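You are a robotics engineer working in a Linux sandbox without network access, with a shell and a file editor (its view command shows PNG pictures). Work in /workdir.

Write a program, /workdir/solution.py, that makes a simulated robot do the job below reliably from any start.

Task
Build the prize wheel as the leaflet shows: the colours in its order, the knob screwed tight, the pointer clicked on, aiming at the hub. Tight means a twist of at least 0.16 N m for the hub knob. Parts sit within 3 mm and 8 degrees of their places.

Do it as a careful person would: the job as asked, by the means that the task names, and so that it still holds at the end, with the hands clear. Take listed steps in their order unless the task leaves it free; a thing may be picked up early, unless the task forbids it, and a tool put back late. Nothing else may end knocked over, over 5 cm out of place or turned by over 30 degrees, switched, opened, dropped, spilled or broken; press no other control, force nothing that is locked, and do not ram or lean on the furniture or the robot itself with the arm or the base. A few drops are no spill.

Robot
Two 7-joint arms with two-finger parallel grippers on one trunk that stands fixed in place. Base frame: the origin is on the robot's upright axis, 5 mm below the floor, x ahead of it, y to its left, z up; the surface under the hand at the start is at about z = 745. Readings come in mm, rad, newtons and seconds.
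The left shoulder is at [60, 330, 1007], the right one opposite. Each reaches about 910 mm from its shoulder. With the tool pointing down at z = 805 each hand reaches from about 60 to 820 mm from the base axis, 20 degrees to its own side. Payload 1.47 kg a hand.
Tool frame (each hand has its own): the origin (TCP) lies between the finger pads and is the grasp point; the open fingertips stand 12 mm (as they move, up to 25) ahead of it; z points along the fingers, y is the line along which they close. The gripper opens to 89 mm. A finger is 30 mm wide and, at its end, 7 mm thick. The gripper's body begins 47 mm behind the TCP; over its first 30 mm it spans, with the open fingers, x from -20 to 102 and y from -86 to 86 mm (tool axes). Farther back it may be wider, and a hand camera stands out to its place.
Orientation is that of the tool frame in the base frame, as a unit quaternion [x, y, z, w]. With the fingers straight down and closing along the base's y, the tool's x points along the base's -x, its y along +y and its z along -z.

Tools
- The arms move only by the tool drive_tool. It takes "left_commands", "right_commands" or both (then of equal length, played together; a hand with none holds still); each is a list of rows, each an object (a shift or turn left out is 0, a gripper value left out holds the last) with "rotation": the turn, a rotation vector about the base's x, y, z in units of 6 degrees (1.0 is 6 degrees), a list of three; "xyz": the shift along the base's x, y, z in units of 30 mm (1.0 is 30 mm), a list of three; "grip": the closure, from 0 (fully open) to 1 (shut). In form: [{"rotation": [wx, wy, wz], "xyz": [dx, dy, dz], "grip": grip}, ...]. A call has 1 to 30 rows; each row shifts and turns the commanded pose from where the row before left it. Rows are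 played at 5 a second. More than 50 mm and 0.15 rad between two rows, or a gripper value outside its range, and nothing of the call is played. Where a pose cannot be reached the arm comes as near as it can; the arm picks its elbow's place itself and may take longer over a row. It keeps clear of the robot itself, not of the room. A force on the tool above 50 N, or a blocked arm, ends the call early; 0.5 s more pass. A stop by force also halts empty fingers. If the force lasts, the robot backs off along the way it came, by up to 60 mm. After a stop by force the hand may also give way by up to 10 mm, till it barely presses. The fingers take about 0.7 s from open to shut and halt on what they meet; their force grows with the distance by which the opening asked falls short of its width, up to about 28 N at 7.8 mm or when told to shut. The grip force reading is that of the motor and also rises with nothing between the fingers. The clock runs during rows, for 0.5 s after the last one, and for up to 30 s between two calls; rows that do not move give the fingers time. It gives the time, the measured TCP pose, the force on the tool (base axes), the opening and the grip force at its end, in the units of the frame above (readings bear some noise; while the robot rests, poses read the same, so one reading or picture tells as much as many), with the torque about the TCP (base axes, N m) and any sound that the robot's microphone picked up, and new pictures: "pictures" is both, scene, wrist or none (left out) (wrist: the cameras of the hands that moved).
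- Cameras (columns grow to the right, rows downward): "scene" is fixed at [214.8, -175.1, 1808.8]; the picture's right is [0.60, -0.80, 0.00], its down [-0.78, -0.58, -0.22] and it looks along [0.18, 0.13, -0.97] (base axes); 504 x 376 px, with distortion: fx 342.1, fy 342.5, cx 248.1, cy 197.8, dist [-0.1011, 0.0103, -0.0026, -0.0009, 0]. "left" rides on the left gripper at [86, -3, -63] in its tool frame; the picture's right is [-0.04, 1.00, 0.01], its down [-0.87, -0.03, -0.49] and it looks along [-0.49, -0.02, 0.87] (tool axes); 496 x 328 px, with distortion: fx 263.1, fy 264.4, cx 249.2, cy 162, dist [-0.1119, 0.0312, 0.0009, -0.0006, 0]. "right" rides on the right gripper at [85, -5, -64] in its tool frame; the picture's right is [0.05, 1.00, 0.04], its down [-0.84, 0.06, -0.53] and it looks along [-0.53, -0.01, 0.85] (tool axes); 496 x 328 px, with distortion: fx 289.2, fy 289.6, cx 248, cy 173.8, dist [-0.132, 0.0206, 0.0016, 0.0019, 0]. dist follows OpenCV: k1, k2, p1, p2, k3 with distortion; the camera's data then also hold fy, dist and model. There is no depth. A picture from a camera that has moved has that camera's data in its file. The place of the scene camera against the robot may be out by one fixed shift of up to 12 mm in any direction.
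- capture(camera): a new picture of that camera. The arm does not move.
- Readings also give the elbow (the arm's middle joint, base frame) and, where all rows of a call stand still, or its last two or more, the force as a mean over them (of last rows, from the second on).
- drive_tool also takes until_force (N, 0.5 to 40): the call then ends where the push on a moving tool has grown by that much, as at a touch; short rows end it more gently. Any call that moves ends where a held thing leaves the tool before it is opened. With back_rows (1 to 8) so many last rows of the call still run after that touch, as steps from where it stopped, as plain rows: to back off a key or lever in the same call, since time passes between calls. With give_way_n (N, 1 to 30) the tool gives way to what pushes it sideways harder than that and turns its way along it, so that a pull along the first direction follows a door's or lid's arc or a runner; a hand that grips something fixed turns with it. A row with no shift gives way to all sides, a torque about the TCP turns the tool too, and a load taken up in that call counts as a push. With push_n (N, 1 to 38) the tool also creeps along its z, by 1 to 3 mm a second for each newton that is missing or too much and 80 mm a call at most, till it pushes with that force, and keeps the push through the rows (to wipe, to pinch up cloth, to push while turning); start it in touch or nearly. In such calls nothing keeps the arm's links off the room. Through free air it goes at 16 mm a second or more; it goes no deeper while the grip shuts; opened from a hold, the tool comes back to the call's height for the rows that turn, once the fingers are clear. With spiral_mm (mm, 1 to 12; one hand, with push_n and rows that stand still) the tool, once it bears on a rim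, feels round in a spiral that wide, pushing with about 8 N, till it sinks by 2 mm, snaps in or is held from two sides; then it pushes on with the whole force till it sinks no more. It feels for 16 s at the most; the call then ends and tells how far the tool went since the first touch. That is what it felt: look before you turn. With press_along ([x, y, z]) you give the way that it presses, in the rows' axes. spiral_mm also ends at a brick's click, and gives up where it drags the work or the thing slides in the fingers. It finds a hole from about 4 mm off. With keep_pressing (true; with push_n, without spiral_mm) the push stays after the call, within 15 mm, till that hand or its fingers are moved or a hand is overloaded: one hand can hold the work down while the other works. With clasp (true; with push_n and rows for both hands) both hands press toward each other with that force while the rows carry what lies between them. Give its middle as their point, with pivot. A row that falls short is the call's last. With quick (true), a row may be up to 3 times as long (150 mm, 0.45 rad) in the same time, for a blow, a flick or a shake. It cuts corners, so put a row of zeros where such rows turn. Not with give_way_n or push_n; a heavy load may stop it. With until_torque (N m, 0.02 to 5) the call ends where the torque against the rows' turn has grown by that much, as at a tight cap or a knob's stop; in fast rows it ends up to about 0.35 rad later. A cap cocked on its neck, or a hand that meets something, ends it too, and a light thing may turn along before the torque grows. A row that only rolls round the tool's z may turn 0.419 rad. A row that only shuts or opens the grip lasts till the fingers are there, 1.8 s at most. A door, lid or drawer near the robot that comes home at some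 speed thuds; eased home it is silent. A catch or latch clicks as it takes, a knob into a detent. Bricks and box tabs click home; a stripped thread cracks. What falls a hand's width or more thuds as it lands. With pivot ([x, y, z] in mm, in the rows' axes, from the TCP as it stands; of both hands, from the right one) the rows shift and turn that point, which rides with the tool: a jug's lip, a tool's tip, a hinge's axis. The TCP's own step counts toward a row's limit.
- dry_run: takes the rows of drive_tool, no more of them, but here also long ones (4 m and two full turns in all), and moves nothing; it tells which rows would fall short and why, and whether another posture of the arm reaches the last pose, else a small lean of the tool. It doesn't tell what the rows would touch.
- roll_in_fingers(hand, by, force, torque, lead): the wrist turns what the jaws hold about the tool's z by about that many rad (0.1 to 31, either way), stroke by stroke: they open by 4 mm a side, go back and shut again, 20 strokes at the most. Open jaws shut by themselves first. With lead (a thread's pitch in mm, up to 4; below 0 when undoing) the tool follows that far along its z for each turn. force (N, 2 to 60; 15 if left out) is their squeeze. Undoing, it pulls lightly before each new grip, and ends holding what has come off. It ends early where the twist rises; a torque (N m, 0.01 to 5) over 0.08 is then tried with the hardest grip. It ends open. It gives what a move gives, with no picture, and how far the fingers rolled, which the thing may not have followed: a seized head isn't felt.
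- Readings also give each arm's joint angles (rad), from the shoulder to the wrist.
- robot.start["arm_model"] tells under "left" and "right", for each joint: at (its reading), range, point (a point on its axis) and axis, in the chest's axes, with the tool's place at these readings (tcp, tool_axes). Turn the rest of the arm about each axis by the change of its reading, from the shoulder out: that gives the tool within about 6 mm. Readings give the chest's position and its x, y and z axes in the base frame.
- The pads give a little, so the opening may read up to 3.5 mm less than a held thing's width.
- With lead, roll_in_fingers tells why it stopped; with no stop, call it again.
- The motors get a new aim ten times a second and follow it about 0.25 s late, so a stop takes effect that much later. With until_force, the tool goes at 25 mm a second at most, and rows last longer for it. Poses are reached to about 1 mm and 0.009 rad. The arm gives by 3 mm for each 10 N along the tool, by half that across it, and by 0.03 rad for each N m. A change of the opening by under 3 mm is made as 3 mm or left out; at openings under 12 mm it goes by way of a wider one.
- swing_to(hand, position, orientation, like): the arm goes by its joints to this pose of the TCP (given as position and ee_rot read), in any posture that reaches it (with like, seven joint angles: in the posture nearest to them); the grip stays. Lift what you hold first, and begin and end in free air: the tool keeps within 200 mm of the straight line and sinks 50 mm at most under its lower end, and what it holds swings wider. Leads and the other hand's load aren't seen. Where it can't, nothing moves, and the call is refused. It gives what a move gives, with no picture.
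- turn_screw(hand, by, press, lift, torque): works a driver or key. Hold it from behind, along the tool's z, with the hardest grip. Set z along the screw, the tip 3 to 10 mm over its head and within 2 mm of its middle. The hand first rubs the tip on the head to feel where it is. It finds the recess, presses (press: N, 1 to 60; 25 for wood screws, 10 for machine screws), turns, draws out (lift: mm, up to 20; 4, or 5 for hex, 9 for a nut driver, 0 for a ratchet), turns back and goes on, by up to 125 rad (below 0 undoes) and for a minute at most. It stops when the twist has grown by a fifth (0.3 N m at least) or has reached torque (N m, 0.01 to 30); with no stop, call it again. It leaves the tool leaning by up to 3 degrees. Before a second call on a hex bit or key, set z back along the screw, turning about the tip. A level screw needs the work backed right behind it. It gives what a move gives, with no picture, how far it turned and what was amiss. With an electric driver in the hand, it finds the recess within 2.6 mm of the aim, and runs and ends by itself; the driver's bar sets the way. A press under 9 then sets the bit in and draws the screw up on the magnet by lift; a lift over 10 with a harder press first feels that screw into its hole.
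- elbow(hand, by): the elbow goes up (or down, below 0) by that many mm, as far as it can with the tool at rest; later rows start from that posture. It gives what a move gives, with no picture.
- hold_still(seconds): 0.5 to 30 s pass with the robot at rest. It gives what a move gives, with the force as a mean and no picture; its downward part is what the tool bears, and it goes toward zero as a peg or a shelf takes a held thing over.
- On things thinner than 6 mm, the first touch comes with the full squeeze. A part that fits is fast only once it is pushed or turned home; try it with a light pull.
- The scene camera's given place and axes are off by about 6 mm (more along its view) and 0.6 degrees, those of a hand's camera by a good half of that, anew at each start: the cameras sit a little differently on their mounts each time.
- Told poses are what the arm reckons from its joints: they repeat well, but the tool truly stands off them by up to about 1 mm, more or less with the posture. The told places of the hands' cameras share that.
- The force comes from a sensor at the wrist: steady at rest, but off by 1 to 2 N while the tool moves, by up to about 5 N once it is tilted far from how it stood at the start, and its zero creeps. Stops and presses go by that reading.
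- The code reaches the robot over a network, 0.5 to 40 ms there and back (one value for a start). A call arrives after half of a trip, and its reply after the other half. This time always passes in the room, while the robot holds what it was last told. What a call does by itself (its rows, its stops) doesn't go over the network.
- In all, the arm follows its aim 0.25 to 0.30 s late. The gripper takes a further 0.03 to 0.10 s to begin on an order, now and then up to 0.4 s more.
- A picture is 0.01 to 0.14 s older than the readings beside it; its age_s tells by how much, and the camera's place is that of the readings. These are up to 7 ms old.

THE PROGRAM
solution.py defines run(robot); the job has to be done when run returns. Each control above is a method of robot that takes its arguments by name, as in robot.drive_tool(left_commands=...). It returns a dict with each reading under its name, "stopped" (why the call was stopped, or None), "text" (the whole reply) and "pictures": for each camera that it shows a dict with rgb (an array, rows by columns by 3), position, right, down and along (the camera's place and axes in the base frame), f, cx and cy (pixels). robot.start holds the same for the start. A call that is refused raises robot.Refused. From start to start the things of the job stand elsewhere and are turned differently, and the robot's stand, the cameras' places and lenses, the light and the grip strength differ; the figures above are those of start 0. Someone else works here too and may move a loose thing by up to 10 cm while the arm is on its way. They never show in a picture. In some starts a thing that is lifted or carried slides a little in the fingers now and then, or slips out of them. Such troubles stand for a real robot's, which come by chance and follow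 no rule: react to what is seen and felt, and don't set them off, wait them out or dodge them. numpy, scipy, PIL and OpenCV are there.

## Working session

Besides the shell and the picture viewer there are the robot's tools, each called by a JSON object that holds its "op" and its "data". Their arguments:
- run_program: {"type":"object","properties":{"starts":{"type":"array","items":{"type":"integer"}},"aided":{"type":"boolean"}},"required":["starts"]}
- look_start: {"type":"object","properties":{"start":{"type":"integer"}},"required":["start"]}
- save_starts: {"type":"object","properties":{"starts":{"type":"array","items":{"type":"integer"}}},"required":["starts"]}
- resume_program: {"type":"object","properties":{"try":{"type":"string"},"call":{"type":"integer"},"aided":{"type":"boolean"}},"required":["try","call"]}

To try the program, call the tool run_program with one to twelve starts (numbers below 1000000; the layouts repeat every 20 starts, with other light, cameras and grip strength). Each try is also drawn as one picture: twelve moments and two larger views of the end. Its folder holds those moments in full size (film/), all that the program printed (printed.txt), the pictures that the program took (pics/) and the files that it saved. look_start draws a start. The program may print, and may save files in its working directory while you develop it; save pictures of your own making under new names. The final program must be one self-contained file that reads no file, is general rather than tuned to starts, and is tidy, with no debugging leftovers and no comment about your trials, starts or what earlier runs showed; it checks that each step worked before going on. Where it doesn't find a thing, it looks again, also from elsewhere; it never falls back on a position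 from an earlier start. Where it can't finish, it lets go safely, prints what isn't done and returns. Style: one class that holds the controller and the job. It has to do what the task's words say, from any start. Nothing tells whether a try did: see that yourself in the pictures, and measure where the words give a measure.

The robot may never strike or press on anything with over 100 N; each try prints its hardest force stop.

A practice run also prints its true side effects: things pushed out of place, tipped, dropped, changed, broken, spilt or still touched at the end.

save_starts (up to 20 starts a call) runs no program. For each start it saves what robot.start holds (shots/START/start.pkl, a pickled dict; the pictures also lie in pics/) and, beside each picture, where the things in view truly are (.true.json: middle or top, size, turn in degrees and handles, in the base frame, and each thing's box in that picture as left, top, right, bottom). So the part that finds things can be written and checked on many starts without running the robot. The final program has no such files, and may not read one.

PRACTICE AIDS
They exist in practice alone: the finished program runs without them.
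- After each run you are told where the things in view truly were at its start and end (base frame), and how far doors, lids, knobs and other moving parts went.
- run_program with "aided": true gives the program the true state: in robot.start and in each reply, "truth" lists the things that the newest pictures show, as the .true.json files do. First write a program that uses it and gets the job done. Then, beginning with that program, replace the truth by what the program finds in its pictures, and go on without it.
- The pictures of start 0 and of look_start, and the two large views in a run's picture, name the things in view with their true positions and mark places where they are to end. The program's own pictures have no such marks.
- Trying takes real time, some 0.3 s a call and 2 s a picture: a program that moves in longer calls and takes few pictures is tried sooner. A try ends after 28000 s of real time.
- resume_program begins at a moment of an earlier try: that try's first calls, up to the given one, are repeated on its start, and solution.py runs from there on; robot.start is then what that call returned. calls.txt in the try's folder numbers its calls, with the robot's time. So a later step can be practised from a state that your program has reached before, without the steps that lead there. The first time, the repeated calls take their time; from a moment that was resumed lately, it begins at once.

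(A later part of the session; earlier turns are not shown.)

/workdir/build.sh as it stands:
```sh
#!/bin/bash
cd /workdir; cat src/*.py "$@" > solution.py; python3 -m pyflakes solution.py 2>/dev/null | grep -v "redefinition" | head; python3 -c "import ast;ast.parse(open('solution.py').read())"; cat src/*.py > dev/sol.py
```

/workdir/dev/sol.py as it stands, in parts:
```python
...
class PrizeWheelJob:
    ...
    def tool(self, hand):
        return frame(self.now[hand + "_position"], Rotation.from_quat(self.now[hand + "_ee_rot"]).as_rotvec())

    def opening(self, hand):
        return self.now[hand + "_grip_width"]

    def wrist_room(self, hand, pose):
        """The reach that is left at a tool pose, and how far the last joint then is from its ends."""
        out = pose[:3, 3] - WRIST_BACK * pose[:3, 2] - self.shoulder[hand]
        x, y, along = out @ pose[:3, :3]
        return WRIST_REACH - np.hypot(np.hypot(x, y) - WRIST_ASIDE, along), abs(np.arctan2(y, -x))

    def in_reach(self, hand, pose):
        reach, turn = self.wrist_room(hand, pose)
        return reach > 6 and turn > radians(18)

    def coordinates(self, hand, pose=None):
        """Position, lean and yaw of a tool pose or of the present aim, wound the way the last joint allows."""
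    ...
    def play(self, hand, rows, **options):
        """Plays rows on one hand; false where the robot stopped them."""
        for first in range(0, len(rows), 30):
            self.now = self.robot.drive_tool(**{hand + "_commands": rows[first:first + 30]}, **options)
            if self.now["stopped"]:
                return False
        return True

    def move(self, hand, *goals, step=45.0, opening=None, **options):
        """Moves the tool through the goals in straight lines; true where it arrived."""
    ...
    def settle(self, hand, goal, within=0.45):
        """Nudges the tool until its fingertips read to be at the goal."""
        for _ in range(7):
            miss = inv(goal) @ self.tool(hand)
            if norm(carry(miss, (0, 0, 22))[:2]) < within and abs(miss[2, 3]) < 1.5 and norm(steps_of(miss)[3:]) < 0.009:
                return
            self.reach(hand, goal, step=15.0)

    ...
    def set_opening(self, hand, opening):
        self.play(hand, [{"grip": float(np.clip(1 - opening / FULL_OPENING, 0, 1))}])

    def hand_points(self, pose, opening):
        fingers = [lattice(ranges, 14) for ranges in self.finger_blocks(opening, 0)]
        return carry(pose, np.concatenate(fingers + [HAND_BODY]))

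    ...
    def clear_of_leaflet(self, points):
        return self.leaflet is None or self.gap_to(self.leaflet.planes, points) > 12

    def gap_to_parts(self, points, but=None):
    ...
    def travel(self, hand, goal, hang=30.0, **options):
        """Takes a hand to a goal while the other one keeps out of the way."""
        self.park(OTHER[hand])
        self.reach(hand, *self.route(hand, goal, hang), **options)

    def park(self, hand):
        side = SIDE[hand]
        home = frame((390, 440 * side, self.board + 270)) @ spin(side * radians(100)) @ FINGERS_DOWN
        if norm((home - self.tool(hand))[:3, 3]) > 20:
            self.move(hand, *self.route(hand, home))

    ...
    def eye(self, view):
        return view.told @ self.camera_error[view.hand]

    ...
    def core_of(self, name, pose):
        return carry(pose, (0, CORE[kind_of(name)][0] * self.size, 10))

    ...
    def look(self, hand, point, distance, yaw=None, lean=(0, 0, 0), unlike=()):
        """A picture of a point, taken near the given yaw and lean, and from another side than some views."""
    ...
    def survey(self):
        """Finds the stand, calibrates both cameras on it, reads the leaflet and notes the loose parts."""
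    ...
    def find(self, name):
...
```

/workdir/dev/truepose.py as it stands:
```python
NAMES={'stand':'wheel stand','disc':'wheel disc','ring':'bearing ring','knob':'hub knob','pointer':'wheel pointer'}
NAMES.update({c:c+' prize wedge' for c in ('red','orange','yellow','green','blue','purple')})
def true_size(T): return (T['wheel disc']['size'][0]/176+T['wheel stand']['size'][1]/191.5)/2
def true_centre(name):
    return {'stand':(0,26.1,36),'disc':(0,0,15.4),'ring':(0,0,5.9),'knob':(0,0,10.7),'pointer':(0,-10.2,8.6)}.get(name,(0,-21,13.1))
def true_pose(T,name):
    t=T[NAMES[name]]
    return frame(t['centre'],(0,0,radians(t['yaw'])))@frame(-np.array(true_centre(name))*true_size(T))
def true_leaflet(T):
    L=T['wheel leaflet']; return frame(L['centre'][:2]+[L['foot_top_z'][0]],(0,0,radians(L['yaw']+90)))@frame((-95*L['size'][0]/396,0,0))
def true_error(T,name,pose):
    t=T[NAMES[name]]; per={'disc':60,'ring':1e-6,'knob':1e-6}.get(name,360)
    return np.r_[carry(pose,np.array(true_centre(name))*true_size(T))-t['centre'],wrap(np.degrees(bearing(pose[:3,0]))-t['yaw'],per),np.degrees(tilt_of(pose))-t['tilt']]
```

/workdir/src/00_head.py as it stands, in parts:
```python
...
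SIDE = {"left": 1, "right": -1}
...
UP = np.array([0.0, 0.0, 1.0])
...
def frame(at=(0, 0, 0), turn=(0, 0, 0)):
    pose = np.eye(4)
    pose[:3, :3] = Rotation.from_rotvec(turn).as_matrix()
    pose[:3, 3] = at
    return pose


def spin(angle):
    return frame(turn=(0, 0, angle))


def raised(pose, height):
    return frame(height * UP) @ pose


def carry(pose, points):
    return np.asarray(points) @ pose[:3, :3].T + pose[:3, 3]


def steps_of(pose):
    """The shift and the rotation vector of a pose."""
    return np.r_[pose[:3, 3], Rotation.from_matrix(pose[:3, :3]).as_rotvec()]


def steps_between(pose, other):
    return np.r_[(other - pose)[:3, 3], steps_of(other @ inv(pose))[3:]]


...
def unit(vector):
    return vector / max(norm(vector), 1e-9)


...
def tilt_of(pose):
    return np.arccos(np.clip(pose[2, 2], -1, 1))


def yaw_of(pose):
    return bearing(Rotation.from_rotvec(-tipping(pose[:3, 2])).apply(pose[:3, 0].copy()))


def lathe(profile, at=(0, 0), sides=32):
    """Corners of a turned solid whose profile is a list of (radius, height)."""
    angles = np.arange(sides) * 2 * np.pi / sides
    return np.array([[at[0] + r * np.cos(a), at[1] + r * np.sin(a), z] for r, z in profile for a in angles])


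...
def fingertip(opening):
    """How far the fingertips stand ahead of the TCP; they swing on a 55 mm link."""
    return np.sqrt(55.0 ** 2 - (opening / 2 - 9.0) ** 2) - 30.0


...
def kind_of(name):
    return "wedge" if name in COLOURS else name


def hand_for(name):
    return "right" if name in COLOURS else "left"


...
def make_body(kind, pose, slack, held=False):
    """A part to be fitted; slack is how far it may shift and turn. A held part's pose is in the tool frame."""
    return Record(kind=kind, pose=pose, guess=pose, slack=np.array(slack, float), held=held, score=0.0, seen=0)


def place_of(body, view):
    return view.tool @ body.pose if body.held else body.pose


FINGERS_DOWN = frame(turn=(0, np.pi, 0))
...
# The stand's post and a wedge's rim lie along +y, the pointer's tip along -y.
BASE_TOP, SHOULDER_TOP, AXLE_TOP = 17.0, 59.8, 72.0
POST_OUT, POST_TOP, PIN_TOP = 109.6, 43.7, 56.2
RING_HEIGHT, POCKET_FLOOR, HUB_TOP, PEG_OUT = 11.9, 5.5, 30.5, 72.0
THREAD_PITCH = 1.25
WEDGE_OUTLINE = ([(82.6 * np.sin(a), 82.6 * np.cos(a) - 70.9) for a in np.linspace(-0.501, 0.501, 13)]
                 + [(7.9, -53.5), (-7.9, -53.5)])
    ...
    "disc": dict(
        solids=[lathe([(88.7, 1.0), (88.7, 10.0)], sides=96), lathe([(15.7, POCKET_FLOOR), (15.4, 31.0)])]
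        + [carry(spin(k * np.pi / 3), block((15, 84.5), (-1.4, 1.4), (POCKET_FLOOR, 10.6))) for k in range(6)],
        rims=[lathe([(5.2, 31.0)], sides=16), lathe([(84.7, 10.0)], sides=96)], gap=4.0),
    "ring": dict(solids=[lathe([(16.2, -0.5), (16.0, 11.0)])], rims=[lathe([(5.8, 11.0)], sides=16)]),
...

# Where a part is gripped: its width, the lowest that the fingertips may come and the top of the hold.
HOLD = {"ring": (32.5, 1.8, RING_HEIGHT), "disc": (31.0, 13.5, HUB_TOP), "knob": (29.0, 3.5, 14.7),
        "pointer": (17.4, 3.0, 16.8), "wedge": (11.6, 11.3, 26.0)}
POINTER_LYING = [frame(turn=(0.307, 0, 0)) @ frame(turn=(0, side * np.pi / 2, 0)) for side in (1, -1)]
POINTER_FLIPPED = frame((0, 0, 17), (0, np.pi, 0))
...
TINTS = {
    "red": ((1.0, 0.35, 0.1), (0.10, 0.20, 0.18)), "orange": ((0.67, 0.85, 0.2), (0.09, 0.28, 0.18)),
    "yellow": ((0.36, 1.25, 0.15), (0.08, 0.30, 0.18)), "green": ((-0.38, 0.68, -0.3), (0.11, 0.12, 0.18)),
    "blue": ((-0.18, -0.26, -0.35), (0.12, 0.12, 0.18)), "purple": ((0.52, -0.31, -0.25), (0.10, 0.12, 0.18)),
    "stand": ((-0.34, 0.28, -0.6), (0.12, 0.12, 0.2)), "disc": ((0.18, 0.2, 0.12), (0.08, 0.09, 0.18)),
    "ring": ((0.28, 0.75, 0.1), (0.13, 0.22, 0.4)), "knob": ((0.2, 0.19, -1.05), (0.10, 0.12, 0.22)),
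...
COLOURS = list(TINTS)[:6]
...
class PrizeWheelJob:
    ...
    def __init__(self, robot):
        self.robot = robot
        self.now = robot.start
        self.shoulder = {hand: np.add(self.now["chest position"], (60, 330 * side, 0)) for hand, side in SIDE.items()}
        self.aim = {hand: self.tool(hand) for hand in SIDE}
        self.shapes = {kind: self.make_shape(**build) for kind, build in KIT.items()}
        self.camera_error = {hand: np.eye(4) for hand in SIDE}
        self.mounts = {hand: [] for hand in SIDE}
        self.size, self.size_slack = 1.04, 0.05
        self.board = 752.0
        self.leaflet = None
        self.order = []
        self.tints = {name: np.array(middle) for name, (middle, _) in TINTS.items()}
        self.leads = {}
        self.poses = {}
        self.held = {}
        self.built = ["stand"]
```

```bash
cd /workdir && python3 - <<'EOF'
p='/workdir/src/00_head.py'; s=open(p).read()
s=s.replace("lathe([(88.7, 1.0), (88.7, 10.0)], sides=96)","lathe([(88.8, 1.9), (88.8, 9.8)], sides=96)").replace("lathe([(84.7, 10.0)]","lathe([(84.8, 9.8)]")
a=s.index('# Where a part is gripped'); b=s.index('POINTER_LYING')
s=s[:a]+'''# A part's width where it is gripped, the lowest that the fingertips may come, and the top of that hold.
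HOLD = {"ring": (32.7, 1.8, 11.0), "disc": (31.0, 13.5, 30.0), "knob": (29.0, 3.5, 14.5),
        "pointer": (17.3, 3.0, 16.8), "wedge": (11.7, 11.3, 25.9)}
# How far above its place a part first meets the wheel.
ENTRY = {"ring": 55.5, "disc": 43.5, "knob": 11.5, "pointer": 12.0, "wedge": 9.0}
POINTER_LENGTH = 37.6
'''+s[b:]
open(p,'w').write(s)
EOF
cat > src/60_wheel.py <<'EOF'
    # ------------------------------------------------------------------ the wheel

    def seats(self, name):
        """The poses in which a part is in its place."""
        if name in COLOURS:
            pocket = self.poses["disc"] @ spin(-self.order.index(name) * np.pi / 3)
            return [pocket @ frame(self.size * np.array([0, PEG_OUT, POCKET_FLOOR]))]
        out, up, count = {"ring": (0, BASE_TOP, 12), "disc": (0, BASE_TOP + RING_HEIGHT, 6),
                          "knob": (0, KNOB_SEAT, 12), "pointer": (POST_OUT, POINTER_SEAT, 1)}[name]
        seat = self.poses["stand"] @ frame(self.size * np.array([0, out, up]))
        return [seat @ spin(2 * np.pi * k / count) for k in range(count)]

    def wheel_bodies(self):
        return [make_body(kind_of(name), self.poses[name], (1.5, 1.5, 0.4, 1e-4, 1e-4, 0.03)) for name in self.built]

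    def track_wheel(self, views, part, reach):
        """Fits a part together with the stand and the disc; false where neither shows in its place."""
        bodies = dict(zip(self.built, self.wheel_bodies()))
        large = {name: bodies.pop(name) for name in ("stand", "disc") if name in bodies}
        self.fit([part, *large.values()], views, reach, list(bodies.values()))
        shown = {name: body.pose for name, body in large.items() if body.seen > 60 and body.score > 0.55}
        self.poses.update(shown)
        self.poses.update({name: self.seats(name)[0] for name in bodies})
        return bool(shown)

    def is_seated(self, name):
        """Looks from two sides whether a part sits in its place."""
        hand, seat, views = hand_for(name), self.seats(name)[0], []
        point = (seat[:3, 3] + carry(self.poses["stand"], (0, 30, 50))) / 2
        for _ in range(2):
            views.append(self.look(hand, point, 190, unlike=views))
        part = make_body(kind_of(name), seat, (3, 3, 3, 0.04, 0.04, 0.06))
        self.track_wheel(views, part, 8)
        miss = steps_between(self.seats(name)[0], part.pose)
        self.poses[name], self.leads[name] = part.pose, [self.core_of(name, part.pose)]
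        return part.score > 0.55 and norm(miss[:3]) < 2.4 and norm(miss[3:5]) < radians(3) and abs(miss[5]) < radians(7)

    # ------------------------------------------------------------------ taking and putting

    def grips(self, name):
        """Ways to grip a part: the tool's pose in the part's frame, and how far it leans."""
        width, floor, top = self.size * np.array(HOLD[kind_of(name)])
        turns, foot = range(0, 360, 15), np.eye(4)
        if name == "pointer":
            turns = (90, 270)
        if self.lies_on_side(name):
            up = self.poses[name][2, :3]
            roll = np.arctan2(up[1], abs(up[0]))
            foot = (frame((0, 0, 8.3 * self.size), (0, np.sign(up[0]) * np.pi / 2, 0)) @ frame(turn=(-roll, 0, 0))
                    @ frame((0, -10.5, -8.6 * self.size)))
            floor = 1.3
        grips = []
        for turn, lean in product(radians(turns), radians(np.arange(-40, 41, 8))):
            sine, cosine, middle = abs(np.sin(lean)), np.cos(lean), min(top - 2, floor + 8)
            depth = (middle - floor - max(9 * sine, 15 * sine - 6 * cosine)) / cosine
            pose = (foot @ frame(middle * UP, turn * UP) @ frame(turn=(0, lean, 0)) @ FINGERS_DOWN
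                    @ frame((depth - fingertip(width)) * UP))
            grips.append(Record(pose=pose, lean=abs(lean), width=width, spare=top - floor - 5))
        return grips

    def lies_on_side(self, name):
        return name == "pointer" and tilt_of(self.poses[name]) > radians(50)

    def strain(self, hand, pose):
        """How awkward a tool pose is for the arm."""
        reach, turn = self.wrist_room(hand, pose)
        return tilt_of(pose @ FINGERS_DOWN) ** 2 + max(0, 0.8 - turn) + max(0, 20 - reach) / 40

    def crowding(self, name, pose, opening):
        """How near the hand comes to other things; infinite where it would touch the leaflet."""
        points = self.hand_points(pose, opening)
        return max(0, 2 - self.gap_to_parts(points, but=name)) if self.clear_of_leaflet(points) else np.inf

    def choose_grip(self, hand, name, grips, targets, shunned=()):
        """The best grip that suits both where the part lies and one of the targets, with that target's index."""
        options, yaw = [], self.coordinates(hand)[6]
        for grip in grips:
            pose = self.poses[name] @ grip.pose
            if self.in_reach(hand, pose):
                cost = (3 * grip.lean + self.strain(hand, pose) + 0.1 * abs(self.coordinates(hand, pose)[6] - yaw)
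                        + 4 * abs(pose[2, 1]) + 3 * sum((pose[:3, 1] @ axis) ** 2 for axis in shunned))
                options += [(cost + self.strain(hand, goal) + 0.05 * norm(goal[:3, 0] - pose[:3, 0]), grip, index)
                            for index, goal in enumerate(targets @ grip.pose) if self.in_reach(hand, goal)]
        least, best = np.inf, None
        for cost, grip, index in sorted(options, key=lambda option: option[0]):
            if cost >= least:
                break
            cost += sum(self.crowding(name, pose @ grip.pose, grip.width + 14) for pose in (self.poses[name], targets[index]))
            if cost < least:
                least, best = cost, (grip, index)
        return best

    def close_on(self, hand, name, pose, width):
        """Shuts the fingers on a part, which then lies centred and square between them."""
        self.set_opening(hand, 0)
        if abs(self.opening(hand) - width + 0.8) > 3:
            raise RuntimeError(f"the fingers shut to {self.opening(hand)} mm, which is not the {name}")
        inside = inv(self.tool(hand)) @ pose
        middle = carry(inside, (0, 0, self.size * np.mean(HOLD[kind_of(name)][1:])))
        axis = inside[:3, 2]
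        square = (0, np.sign(axis[1]), 0) if abs(axis[1]) > 0.7 else unit(axis * (1, 0, 1))
        inside = frame(middle * (1, 0, 1), np.cross(axis, square)) @ frame(-middle) @ inside
        self.held[hand] = Record(name=name, pose=inside, width=self.opening(hand))
        self.poses.pop(name, None)

    def take(self, hand, name, grip):
        goal = self.poses[name] @ grip.pose
        up = unit(UP - goal[2, 1] * goal[:3, 1])
        self.travel(hand, frame((grip.spare + 16) * up) @ goal, opening=grip.width + 14)
        self.settle(hand, frame((grip.spare + 14) * up) @ goal)
        if not self.move(hand, goal, step=5, until_force=4):
            self.shunned.append(goal[:3, 1])
            if steps_between(goal, self.tool(hand))[2] > grip.spare:
                raise RuntimeError(f"the fingers met something beside the {name}")
            self.move(hand, raised(self.aim[hand], 0.8))
        self.close_on(hand, name, self.poses[name], grip.width)
        if not self.move(hand, frame(12 * up) @ self.aim[hand], step=5, until_force=8):
            self.release(hand)
            raise RuntimeError(f"the {name} did not come up")

    def carry_to(self, hand, pose):
        """Brings the held part to a pose."""
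        held = self.held[hand]
        corners = carry(held.pose, self.size * self.shapes[kind_of(held.name)].corners)
        goal = pose @ inv(held.pose)
        self.travel(hand, goal, hang=max(28, *(-(corners @ tool[2, :3]).min() for tool in (self.aim[hand], goal))))

    def release(self, hand):
        self.held.pop(hand, None)
        self.set_opening(hand, self.opening(hand) + 12)
        self.move(hand, raised(self.aim[hand], 30), step=15)

    def spare_places(self, name, rest=np.eye(4)):
        """Poses for a part on the free board to either side of the stand."""
        beside = frame(self.poses["stand"][:3, 3]) @ spin(yaw_of(self.leaflet.pose))
        spots = carry(beside, [(x, side * y, 0) for x in (-30, 10, 50) for y in range(130, 280, 20) for side in (1, -1)])
        room = {other: norm(self.shapes[kind_of(other)].corners[:, :2], axis=1).max() * self.size for other in TINTS}
        gaps = np.min([norm((spots - pose[:3, 3])[:, :2], axis=1) - room[other] - room[name]
                       for other, pose in self.poses.items() if other != name], axis=0)
        return [frame(spot, turn * UP) @ rest for spot in spots[gaps >= min(18, gaps.max())]
                for turn in radians(np.arange(0, 360, 45))]

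    def set_down(self, hand, pose):
        held = self.held[hand]
        self.carry_to(hand, raised(pose, 14))
        self.move(hand, raised(pose, -13) @ inv(held.pose), step=3, until_force=4)
        self.poses[held.name] = self.tool(hand) @ held.pose
        self.leads[held.name] = [self.core_of(held.name, self.poses[held.name])]
        self.release(hand)

    def pick_for(self, name, targets, suits=lambda grip: True):
        """Picks a part up so that it can go to one of the targets, by way of a spare place if need be."""
        hand = hand_for(name)
        for _ in range(3):
            grips = list(filter(suits, self.grips(name)))
            choice = self.choose_grip(hand, name, grips, targets, self.shunned)
            if choice:
                self.take(hand, name, choice[0])
                return choice[1]
            rest = np.eye(4)
            if self.lies_on_side(name):
                rest = frame(8.6 * self.size * UP - self.poses[name][:3, 3]) @ self.poses[name]
            grips = [grip for grip in grips if any(self.in_reach(hand, target @ grip.pose) for target in targets)]
            places = [place for place in self.spare_places(name, rest)
                      if any(self.strain(hand, place @ grip.pose) < 0.2 for grip in grips)]
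            choice = places and self.choose_grip(hand, name, self.grips(name), places[:24], self.shunned)
            if not choice:
                break
            self.take(hand, name, choice[0])
            self.set_down(hand, places[choice[1]])
            self.find(name)
        raise RuntimeError(f"the {name} lies out of reach")

    def put_aside(self, hand):
        """Stands the held part on a spare place that its own hand reaches too."""
        held = self.held[hand]
        self.set_down(hand, min(self.spare_places(held.name), key=lambda place: (
            self.strain(hand, place @ inv(held.pose)) + self.crowding(held.name, place @ inv(held.pose), held.width + 14)
            - min(40, self.wrist_room(hand_for(held.name), place @ FINGERS_DOWN)[0]) / 200)))

    def stand_pointer_up(self):
        """The left hand lifts the lying pointer by its ends; the right takes it from its top and stands it down."""
        side = np.sign(self.poses["pointer"][2, 0])
        meeting = frame((430, 0, self.board + 200), (np.pi / 4, 0, 0)) @ spin(side * np.pi / 2)
        self.pick_for("pointer", [meeting], lambda grip: -0.2 < grip.pose[1, 2] < 0.15)
        self.carry_to("left", meeting)
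        self.fit_held("left", self.capture("left"), 8)
        pose, length = self.tool("left") @ self.held["left"].pose, POINTER_LENGTH * self.size
        goal = (pose @ frame((-2 * side, -10.2 * self.size, 3.5 + fingertip(length)), (side < 0) * np.pi * UP) @ FINGERS_DOWN)
        self.reach("right", goal @ frame((0, 0, -110)), goal @ frame((0, 0, -32)), opening=length + 14)
        self.reach("right", goal, step=5, until_force=5)
        self.close_on("right", "pointer", pose, length)
        self.held["right"].pose = inv(goal) @ pose
        self.set_opening("left", self.held.pop("left").width + 10)
        self.reach("left", self.aim["left"] @ frame((0, 0, -90)), step=20)
        self.put_aside("right")

    # ------------------------------------------------------------------ fitting parts

    def fit_held(self, hand, view, reach):
        """Measures how the part lies in the fingers; true where the wheel shows in its place too."""
        held = self.held[hand]
        part = make_body(kind_of(held.name), held.pose, (1.5, 0.3, 0.3, 0.005, 0.01, 0.05), held=True)
        shown = self.track_wheel([view], part, reach)
        if part.score < 0.45:
            raise RuntimeError(f"the {held.name} no longer lies in the fingers as it did")
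        held.pose = part.pose
        return shown

    def line_up(self, hand, name, index):
        """Holds the part just over its place; gives the tool's pose with the part in that place."""
        hover = ENTRY[kind_of(name)] * self.size + 6
        self.carry_to(hand, raised(self.seats(name)[index], hover + 18))
        for reach in (8, 4):
            if not self.fit_held(hand, self.capture(hand), reach) and name != "disc":
                raise RuntimeError("the wheel is not where it was")
            goal = self.seats(name)[index] @ inv(self.held[hand].pose)
            self.settle(hand, raised(goal, hover))
        return goal

    def lower(self, hand, goal, force, beyond=1.5):
        """Lowers the tool to the goal or until it bears on something; gives the height that is left."""
        left = self.aim[hand][2, 3] - goal[2, 3]
        self.move(hand, raised(self.aim[hand], -left - beyond), step=4, until_force=force)
        return self.tool(hand)[2, 3] - goal[2, 3]

    def slip_on(self, hand, goal, short):
        """Lowers a part over the axle or the pin until it is at most so far short, feeling for the hole."""
        for _ in range(3):
            if self.lower(hand, goal, 5) < short:
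                return
            self.play(hand, [{"xyz": [0, 0, 0]}] * 3, push_n=6, spiral_mm=3, press_along=(-UP).tolist())
            self.aim[hand] = self.tool(hand)
        raise RuntimeError(f"the {self.held[hand].name} did not go on")

    def screw_knob(self, hand):
        del self.held[hand]
        for _ in range(6):
            self.now = self.robot.roll_in_fingers(hand=hand, by=25, force=25, torque=KNOB_TORQUE, lead=THREAD_PITCH)
            self.aim[hand] = self.tool(hand)
            if self.now["stopped"]:
                break
        if "torque" not in (self.now["stopped"] or ""):
            raise RuntimeError(f"the knob did not come tight ({self.now['stopped']})")

    def click_pointer(self, hand, goal):
        """Pushes the pointer home in the grip or, where that takes more than the grip holds, from above."""
        self.lower(hand, goal, 18, beyond=9)
        if "heard: snap" not in self.now["text"]:
            top = goal @ self.held[hand].pose @ frame((HOLD["pointer"][2] * self.size + fingertip(0)) * UP)
            goal = frame(top[:3, 3]) @ spin(yaw_of(goal @ FINGERS_DOWN)) @ FINGERS_DOWN
            self.release(hand)
            self.set_opening(hand, 0)
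            self.settle(hand, raised(goal, 8))
            self.lower(hand, goal, 40, beyond=16)

    def put_in_place(self, name):
        hand = hand_for(name)
        self.find(name)
        if self.lies_on_side(name):
            self.stand_pointer_up()
            self.find(name)
        index = self.pick_for(name, self.seats(name), lambda grip: name != "knob" or not grip.lean)
        goal = self.line_up(hand, name, index)
        if name in COLOURS:
            self.lower(hand, goal, 4, beyond=0.3)
        else:
            self.slip_on(hand, goal, {"knob": ENTRY["knob"] * self.size - 1.2, "pointer": 7}.get(name, 4))
        if name == "knob":
            self.screw_knob(hand)
        if name == "pointer":
            self.click_pointer(hand, goal)
        self.release(hand)

    def free_hands(self):
        """After a setback: puts aside what is still held, and draws the open hands up."""
        for hand in SIDE:
            self.aim[hand], held = self.tool(hand), self.held.get(hand)
            if held and self.opening(hand) > held.width - 4:
                self.put_aside(hand)
            else:
                if held:
                    self.leads[held.name].insert(0, np.r_[self.aim[hand][:2, 3], self.board + 10])
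                self.release(hand)

    def install(self, name):
        self.shunned = []
        for _ in range(ATTEMPTS):
            try:
                self.put_in_place(name)
                if self.is_seated(name):
                    self.built.append(name)
                    return
                print(f"the {name} is not in its place yet")
            except RuntimeError as setback:
                print(setback)
                self.free_hands()
        raise RuntimeError(f"the {name} could not be fitted")

    def run(self):
        try:
            for hand in SIDE:
                self.capture(hand)
            self.survey()
            for name in ["ring", "disc", "knob", *self.order, "pointer"]:
                self.install(name)
            print("the wheel is built:", ", ".join(self.order))
        except (RuntimeError, self.robot.Refused) as trouble:
            print(f"{trouble}; not fitted:", ", ".join(name for name in TINTS if name not in self.built))
        for hand in SIDE:
            self.park(hand)
EOF
python3 - <<'EOF'
p='/workdir/src/00_head.py'; s=open(p).read()
a=s.index('BASE_TOP, SHOULDER'); b=s.index('WEDGE_OUTLINE')
s=s[:a]+'''BASE_TOP, RING_HEIGHT, KNOB_SEAT = 17.2, 11.9, 61.0
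POCKET_FLOOR, PEG_OUT, POST_OUT, POINTER_SEAT = 5.5, 72.0, 109.6, 44.6
THREAD_PITCH, KNOB_TORQUE = 1.25, 0.21
ATTEMPTS = 5
'''+s[b:]
s=s.replace('PIN_TOP','56.2').replace("        self.held = {}\n","        self.held = {}\n        self.shunned = []\n")
open(p,'w').write(s)
EOF
cat > dev/log.py <<'EOF'

import pickle, time, traceback
np.set_printoptions(precision=1,suppress=True,linewidth=200)
EOF
cat dev/truepose.py >> dev/log.py
cat >> dev/log.py <<'EOF'
class Spy:
    def __init__(s,r,j): s.r=r; s.j=j; s.start=r.start; s.Refused=r.Refused
    def __getattr__(s,n):
        def call(**k):
            j=s.j; j.calls+=1; r=getattr(s.r,n)(**k)
            for x in r.get('truth') or []: j.T[x['name']]=x
            if n!='capture':
                h=k.get('hand') or ('left' if 'left_commands' in k else 'right')
                ex=[l[:150] for l in r['text'].split('\n') if not l.startswith(('left_','right_','chest','t:','truth','pictures','left joints','right joints'))]
                o={a:b for a,b in k.items() if 'commands' not in a}
                if ex or o: j.log('   ',n,h,o,r[h+'_position'],'F',r[h+'_force'],'M',r[h+'_torque'][2],'w',r[h+'_grip_width'],[e.replace("the force on the tool changed by as much as was asked; the commanded pose now lies on the row's line, as far along as","FORCE") for e in ex])
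            return r
        return call
class Dev(PrizeWheelJob):
    def __init__(s,robot):
        s.T={x['name']:x for x in robot.start.get('truth') or []}; s.calls=0; s.f=open('log.txt','w'); s.views=[]; s.fits=[]; s.states={}
        super().__init__(Spy(robot,s))
    def log(s,*a): print('[%d %.0f]'%(s.calls,s.now['t']),*a,file=s.f,flush=True)
    def err(s,n,pose):
        try: return true_error(s.T,n,pose)
        except KeyError: return pose[:3,3]
    def capture(s,h):
        v=super().capture(h); v.truth={n:s.T[n] for n in s.T if n in NAMES.values()}; v.id=len(s.views); v.call=s.calls; s.views.append(v); return v
    def fit(s,bodies,views,reach=8.0,behind=(),calibrate=False):
        r=super().fit(bodies,views,reach,behind,calibrate); s.last=Record(bodies=bodies,views=[v.id for v in views],behind=behind,reach=reach); return r
    def keep(s,tag,n):
        s.last.tag=tag; s.last.name=n; s.fits.append(s.last); return 'f%d'%(len(s.fits)-1)
    def calibrate(s,h):
        r=super().calibrate(h); s.log('calib',h,r,s.keep('calib','stand'),'%.2f size %.3f'%(s.last.bodies[0].score,s.size),s.err('stand',s.poses['stand']),steps_of(s.camera_error[h])[:3]); return r
    def fit_loose(s,n,seen,views):
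        b=super().fit_loose(n,seen,views); s.last.bodies=[b]; s.log('loose',n,s.keep('loose',n),'%.2f'%b.score,'tilt %.0f'%np.degrees(tilt_of(b.pose)),s.err(n,b.pose)); return b
    def track_wheel(s,views,part,*a,**k):
        r=super().track_wheel(views,part,*a,**k); d=steps_between(part.guess,part.pose); d[3:]*=57.3
        s.log('held' if part.held else 'seat',s.cur,s.keep('held' if part.held else 'seat',s.cur),'d',d,*['| %s %.2f n%d %s'%(b.kind,b.score,b.seen,s.err(s.cur if b is part else b.kind,place_of(b,views[-1]))) for b in s.last.bodies]); return r
    def take(s,h,n,g):
        s.log('take',n,'lean %.0f'%np.degrees(g.lean),'yaw %.0f'%np.degrees(s.coordinates(h,s.poses[n]@g.pose)[6]),'w %.1f'%g.width); super().take(h,n,g)
    def scan(s,h,k): s.log('scan',h,k); return super().scan(h,k)
    def set_down(s,h,p): s.log('SET DOWN',h,p[:3,3]); return super().set_down(h,p)
    def free_hands(s): s.log('SETBACK',traceback.format_exc().strip().split('\n')[-1]); return super().free_hands()
    def state(s): return pickle.dumps({k:v for k,v in s.__dict__.items() if k not in ('robot','f','views','fits','states','shapes','now','last')})
    def install(s,n):
        s.cur=n; s.log('== install',n); s.states[n]=s.state(); super().install(n)
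    def dump(s):
        for v in s.views: del v.smooth,v.free; v.rgb=cv2.imencode('.jpg',v.rgb,[cv2.IMWRITE_JPEG_QUALITY,98,cv2.IMWRITE_JPEG_SAMPLING_FACTOR,cv2.IMWRITE_JPEG_SAMPLING_FACTOR_444])[1]
        pickle.dump((s.views,s.fits,s.states,s.state()),open('dump.pkl','wb'))
def run(robot):
    j=Dev(robot)
    try: j.run()
    finally: j.dump()
EOF
./build.sh dev/log.py; df -h /workdir | tail -1
```

```text
/dev/vda        252G  2.4G   79G   3% /
```

{"op": "run_program", "data": {"starts": [3,2,8,9,12,18], "aided": true}}

```text
start 3: the program ran to its end; ended at 178 s after 123 calls; force stops 0; side effects: none; picture: runs/014_start3/film.png
truly, at the start (base frame, mm): wheel stand middle [402.0, 121.0, 794.0], turned 4.0 degrees; bearing ring middle [563.0, 429.0, 764.0], turned -46.0 degrees; wheel disc middle [394.0, 348.0, 773.0], turned -63.0 degrees; blue prize wedge middle [265.0, -40.0, 769.0], turned 72.0 degrees; purple prize wedge middle [550.0, -99.0, 771.0], turned 73.0 degrees; yellow prize wedge middle [298.0, -275.0, 761.0], turned -7.0 degrees; orange prize wedge middle [603.0, -173.0, 765.0], turned -178.0 degrees; green prize wedge middle [419.0, -262.0, 766.0], turned -44.0 degrees; red prize wedge middle [411.0, -70.0, 771.0], turned -41.0 degrees; hub knob middle [526.0, 317.0, 769.0], turned 99.0 degrees; wheel pointer middle [547.0, 230.0, 767.0], turned 86.0 degrees; wheel parts board middle [427.0, 106.0, 753.0], turned -91.0 degrees; wheel leaflet middle [744.0, 176.0, 873.0], turned -94.0 degrees
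truly, at the end (base frame, mm): wheel stand middle [402.0, 121.0, 794.0], turned 4.0 degrees; wheel disc middle [394.0, 348.0, 773.0], turned -63.0 degrees; yellow prize wedge middle [298.0, -275.0, 761.0], turned -7.0 degrees; hub knob middle [526.0, 317.0, 769.0], turned 99.0 degrees; wheel pointer middle [547.0, 230.0, 767.0], turned 86.0 degrees; wheel parts board middle [427.0, 106.0, 753.0], turned -91.0 degrees
the left hand did not arrive (out of reach)
the left hand did not arrive (out of reach)
the left hand did not arrive (out of reach)
the left hand did not arrive (out of reach)
the left hand did not arrive (out of reach)
the disc could not be fitted; not fitted: red, orange, yellow, green, blue, purple, disc, knob, pointer

start 2: the program ran to its end; ended at 730 s after 394 calls; force stops 1, the hardest at 109 N; side effects: prize pointer is still touched; picture: runs/014_start2/film.png
truly, at the start (base frame, mm): wheel stand middle [524.0, -6.0, 797.0], turned -84.0 degrees; bearing ring middle [756.0, 190.0, 754.0], turned -177.0 degrees; wheel disc middle [495.0, 277.0, 774.0], turned 135.0 degrees; purple prize wedge middle [326.0, -160.0, 772.0], turned -62.0 degrees; red prize wedge middle [650.0, -392.0, 762.0], turned 81.0 degrees; blue prize wedge middle [506.0, -314.0, 772.0], turned -170.0 degrees; orange prize wedge middle [519.0, -156.0, 772.0], turned -61.0 degrees; green prize wedge middle [400.0, -339.0, 772.0], turned 113.0 degrees; yellow prize wedge middle [297.0, -302.0, 772.0], turned -94.0 degrees; hub knob middle [633.0, 260.0, 769.0], turned 100.0 degrees; wheel pointer middle [709.0, 205.0, 754.0], turned 23.0 degrees; wheel parts board middle [489.0, -19.0, 752.0], turned -99.0 degrees; wheel leaflet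 middle [765.0, -93.0, 876.0], turned -97.0 degrees
truly, at the end (base frame, mm): wheel stand middle [523.0, -6.0, 797.0], turned -84.0 degrees; wheel disc middle [494.0, -8.0, 807.0], turned 155.0 degrees; purple prize wedge middle [550.0, -3.0, 809.0], turned -85.0 degrees; red prize wedge middle [527.0, -55.0, 809.0], turned -144.0 degrees; blue prize wedge middle [470.0, -59.0, 809.0], turned 155.0 degrees; yellow prize wedge middle [518.0, 43.0, 809.0], turned -25.0 degrees; hub knob middle [495.0, -8.0, 837.0], turned -74.0 degrees; wheel pointer middle [389.0, 452.0, 989.0], turned 101.0 degrees
the ring is not in its place yet
the red is not in its place yet
the red is not in its place yet
the right hand did not arrive (out of reach)
the left hand did not arrive (stopped in row 4 (left hand): the arm was blocked; the commanded pose is now the measured one)
the left hand did not arrive (stopped in row 30 (left hand): the force on the tool passed its limit at 109 N (the readings are from after the stop); the commanded pose is now the measured one); not fitted: pointer

start 8: the program ran to its end; ended at 287 s after 184 calls; force stops 0; side effects: none; picture: runs/014_start8/film.png
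truly, at the start (base frame, mm): wheel stand middle [432.0, -139.0, 797.0], turned 62.0 degrees; bearing ring middle [827.0, 70.0, 755.0], turned 10.0 degrees; wheel disc middle [523.0, 139.0, 775.0], turned -112.0 degrees; purple prize wedge middle [473.0, -439.0, 772.0], turned -96.0 degrees; red prize wedge middle [594.0, -360.0, 772.0], turned 109.0 degrees; yellow prize wedge middle [350.0, -463.0, 772.0], turned 2.0 degrees; orange prize wedge middle [637.0, -483.0, 770.0], turned 34.0 degrees; green prize wedge middle [510.0, -311.0, 772.0], turned -93.0 degrees; blue prize wedge middle [389.0, -319.0, 772.0], turned -86.0 degrees; hub knob middle [727.0, 132.0, 770.0], turned -165.0 degrees; wheel pointer middle [709.0, 22.0, 768.0], turned 78.0 degrees; wheel parts board middle [545.0, -148.0, 753.0], turned -102.0 degrees
truly, at the end (base frame, mm): wheel stand middle [432.0, -139.0, 797.0], turned 62.0 degrees; bearing ring middle [458.0, -152.0, 783.0], turned 15.0 degrees; wheel disc middle [523.0, 139.0, 775.0], turned -112.0 degrees; purple prize wedge middle [473.0, -439.0, 772.0], turned -96.0 degrees; red prize wedge middle [594.0, -360.0, 772.0], turned 109.0 degrees; yellow prize wedge middle [350.0, -463.0, 772.0], turned 2.0 degrees; orange prize wedge middle [637.0, -483.0, 770.0], turned 34.0 degrees; green prize wedge middle [510.0, -311.0, 772.0], turned -93.0 degrees; blue prize wedge middle [389.0, -319.0, 772.0], turned -86.0 degrees; wheel pointer middle [709.0, 22.0, 768.0], turned 78.0 degrees; wheel parts board middle [545.0, -148.0, 753.0], turned -102.0 degrees
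the ring is not in its place yet
the ring is not in its place yet
the ring is not in its place yet
the ring is not in its place yet
the ring is not in its place yet
the ring could not be fitted; not fitted: red, orange, yellow, green, blue, purple, disc, ring, knob, pointer

start 9: the program ran to its end; ended at 248 s after 169 calls; force stops 0; side effects: none; picture: runs/014_start9/film.png
truly, at the start (base frame, mm): wheel stand middle [557.0, 79.0, 787.0], turned -72.0 degrees; bearing ring middle [613.0, 457.0, 749.0], turned 136.0 degrees; wheel disc middle [398.0, 295.0, 764.0], turned 27.0 degrees; red prize wedge middle [770.0, -177.0, 755.0], turned 28.0 degrees; yellow prize wedge middle [539.0, -220.0, 762.0], turned -46.0 degrees; purple prize wedge middle [666.0, -217.0, 762.0], turned -59.0 degrees; orange prize wedge middle [564.0, -52.0, 762.0], turned 163.0 degrees; green prize wedge middle [456.0, -282.0, 762.0], turned -156.0 degrees; blue prize wedge middle [384.0, -123.0, 758.0], turned -63.0 degrees; hub knob middle [602.0, 343.0, 759.0], turned -175.0 degrees; wheel pointer middle [600.0, 238.0, 757.0], turned -138.0 degrees; wheel parts board middle [519.0, 80.0, 742.0], turned -79.0 degrees
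truly, at the end (base frame, mm): wheel stand middle [557.0, 79.0, 787.0], turned -72.0 degrees; bearing ring middle [531.0, 71.0, 773.0], turned 140.0 degrees; wheel disc middle [398.0, 295.0, 764.0], turned 27.0 degrees; red prize wedge middle [770.0, -177.0, 755.0], turned 28.0 degrees; yellow prize wedge middle [539.0, -220.0, 762.0], turned -46.0 degrees; purple prize wedge middle [666.0, -217.0, 762.0], turned -59.0 degrees; orange prize wedge middle [564.0, -52.0, 762.0], turned 163.0 degrees; green prize wedge middle [456.0, -282.0, 762.0], turned -156.0 degrees; blue prize wedge middle [384.0, -123.0, 758.0], turned -63.0 degrees; hub knob middle [602.0, 343.0, 759.0], turned -175.0 degrees; wheel pointer middle [600.0, 238.0, 757.0], turned -138.0 degrees; green staff t-shirt middle [659.0, 702.0, 778.0], its own corners (two of the hem, then the upper outer ends) [[744.0, 609.0, 739.0], [539.0, 694.0, 739.0], [548.0, 678.0, 757.0], [711.0, 714.0, 739.0]], the middle of its top edge [577.0, 742.0, 749.0], 14% lying open
the ring is not in its place yet
the ring is not in its place yet
the ring is not in its place yet
the ring is not in its place yet
the ring is not in its place yet
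the ring could not be fitted; not fitted: red, orange, yellow, green, blue, purple, disc, ring, knob, pointer

start 12: the program ran to its end; ended at 753 s after 466 calls; force stops 0; side effects: none; picture: runs/014_start12/film.png
truly, at the start (base frame, mm): wheel stand middle [483.0, 58.0, 781.0], turned -3.0 degrees; bearing ring middle [659.0, 445.0, 740.0], turned -27.0 degrees; wheel disc middle [430.0, 310.0, 760.0], turned 60.0 degrees; red prize wedge middle [344.0, -70.0, 757.0], turned -103.0 degrees; yellow prize wedge middle [373.0, -281.0, 757.0], turned -86.0 degrees; purple prize wedge middle [570.0, -264.0, 757.0], turned -100.0 degrees; orange prize wedge middle [486.0, -105.0, 757.0], turned 175.0 degrees; green prize wedge middle [474.0, -238.0, 757.0], turned -85.0 degrees; blue prize wedge middle [574.0, -102.0, 757.0], turned -118.0 degrees; hub knob middle [646.0, 335.0, 749.0], turned 58.0 degrees; wheel pointer middle [569.0, 243.0, 752.0], turned -107.0 degrees; wheel parts board middle [484.0, 62.0, 738.0], turned -91.0 degrees; wheel leaflet middle [817.0, 78.0, 863.0], turned -72.0 degrees
truly, at the end (base frame, mm): wheel stand middle [483.0, 58.0, 781.0], turned -3.0 degrees; wheel disc middle [482.0, 30.0, 790.0], turned 58.0 degrees; red prize wedge middle [484.0, 83.0, 792.0], turned -2.0 degrees; yellow prize wedge middle [529.0, 55.0, 792.0], turned -62.0 degrees; purple prize wedge middle [527.0, 2.0, 792.0], turned -122.0 degrees; orange prize wedge middle [480.0, -23.0, 792.0], turned 177.0 degrees; green prize wedge middle [435.0, 6.0, 792.0], turned 118.0 degrees; blue prize wedge middle [436.0, 58.0, 792.0], turned 57.0 degrees; hub knob middle [482.0, 30.0, 818.0], turned 69.0 degrees; wheel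 pointer middle [488.0, 133.0, 799.0], turned -3.0 degrees
the ring is not in its place yet
the red is not in its place yet
the orange is not in its place yet
the orange is not in its place yet
the blue is not in its place yet
the fingers shut to 0.0 mm, which is not the pointer
the wheel is built: red, yellow, purple, orange, green, blue

start 18: the program ran to its end; ended at 266 s after 178 calls; force stops 0; side effects: none; picture: runs/014_start18/film.png
truly, at the start (base frame, mm): wheel stand middle [502.0, 93.0, 786.0], turned -98.0 degrees; bearing ring middle [583.0, 416.0, 753.0], turned 9.0 degrees; wheel disc middle [394.0, 311.0, 766.0], turned -139.0 degrees; purple prize wedge middle [353.0, -227.0, 763.0], turned 6.0 degrees; red prize wedge middle [650.0, -223.0, 754.0], turned 179.0 degrees; blue prize wedge middle [460.0, -323.0, 754.0], turned 3.0 degrees; orange prize wedge middle [502.0, -83.0, 763.0], turned 168.0 degrees; green prize wedge middle [288.0, -102.0, 759.0], turned 94.0 degrees; yellow prize wedge middle [535.0, -201.0, 763.0], turned -139.0 degrees; hub knob middle [648.0, 311.0, 751.0], turned 54.0 degrees; wheel pointer middle [573.0, 222.0, 759.0], turned -179.0 degrees; wheel parts board middle [461.0, 72.0, 745.0], turned -91.0 degrees; wheel leaflet middle [756.0, 62.0, 871.0], turned -93.0 degrees
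truly, at the end (base frame, mm): wheel stand middle [502.0, 93.0, 786.0], turned -98.0 degrees; bearing ring middle [476.0, 97.0, 773.0], turned -21.0 degrees; wheel disc middle [394.0, 311.0, 766.0], turned -139.0 degrees; purple prize wedge middle [353.0, -227.0, 763.0], turned 6.0 degrees; red prize wedge middle [650.0, -223.0, 754.0], turned 179.0 degrees; blue prize wedge middle [460.0, -323.0, 754.0], turned 3.0 degrees; orange prize wedge middle [502.0, -83.0, 763.0], turned 168.0 degrees; green prize wedge middle [287.0, -102.0, 759.0], turned 94.0 degrees; yellow prize wedge middle [535.0, -201.0, 763.0], turned -139.0 degrees; hub knob middle [648.0, 311.0, 751.0], turned 54.0 degrees; wheel pointer middle [573.0, 222.0, 759.0], turned -179.0 degrees
the ring is not in its place yet
the ring is not in its place yet
the ring is not in its place yet
the ring is not in its place yet
the ring is not in its place yet
the ring could not be fitted; not fitted: red, orange, yellow, green, blue, purple, disc, ring, knob, pointer
```

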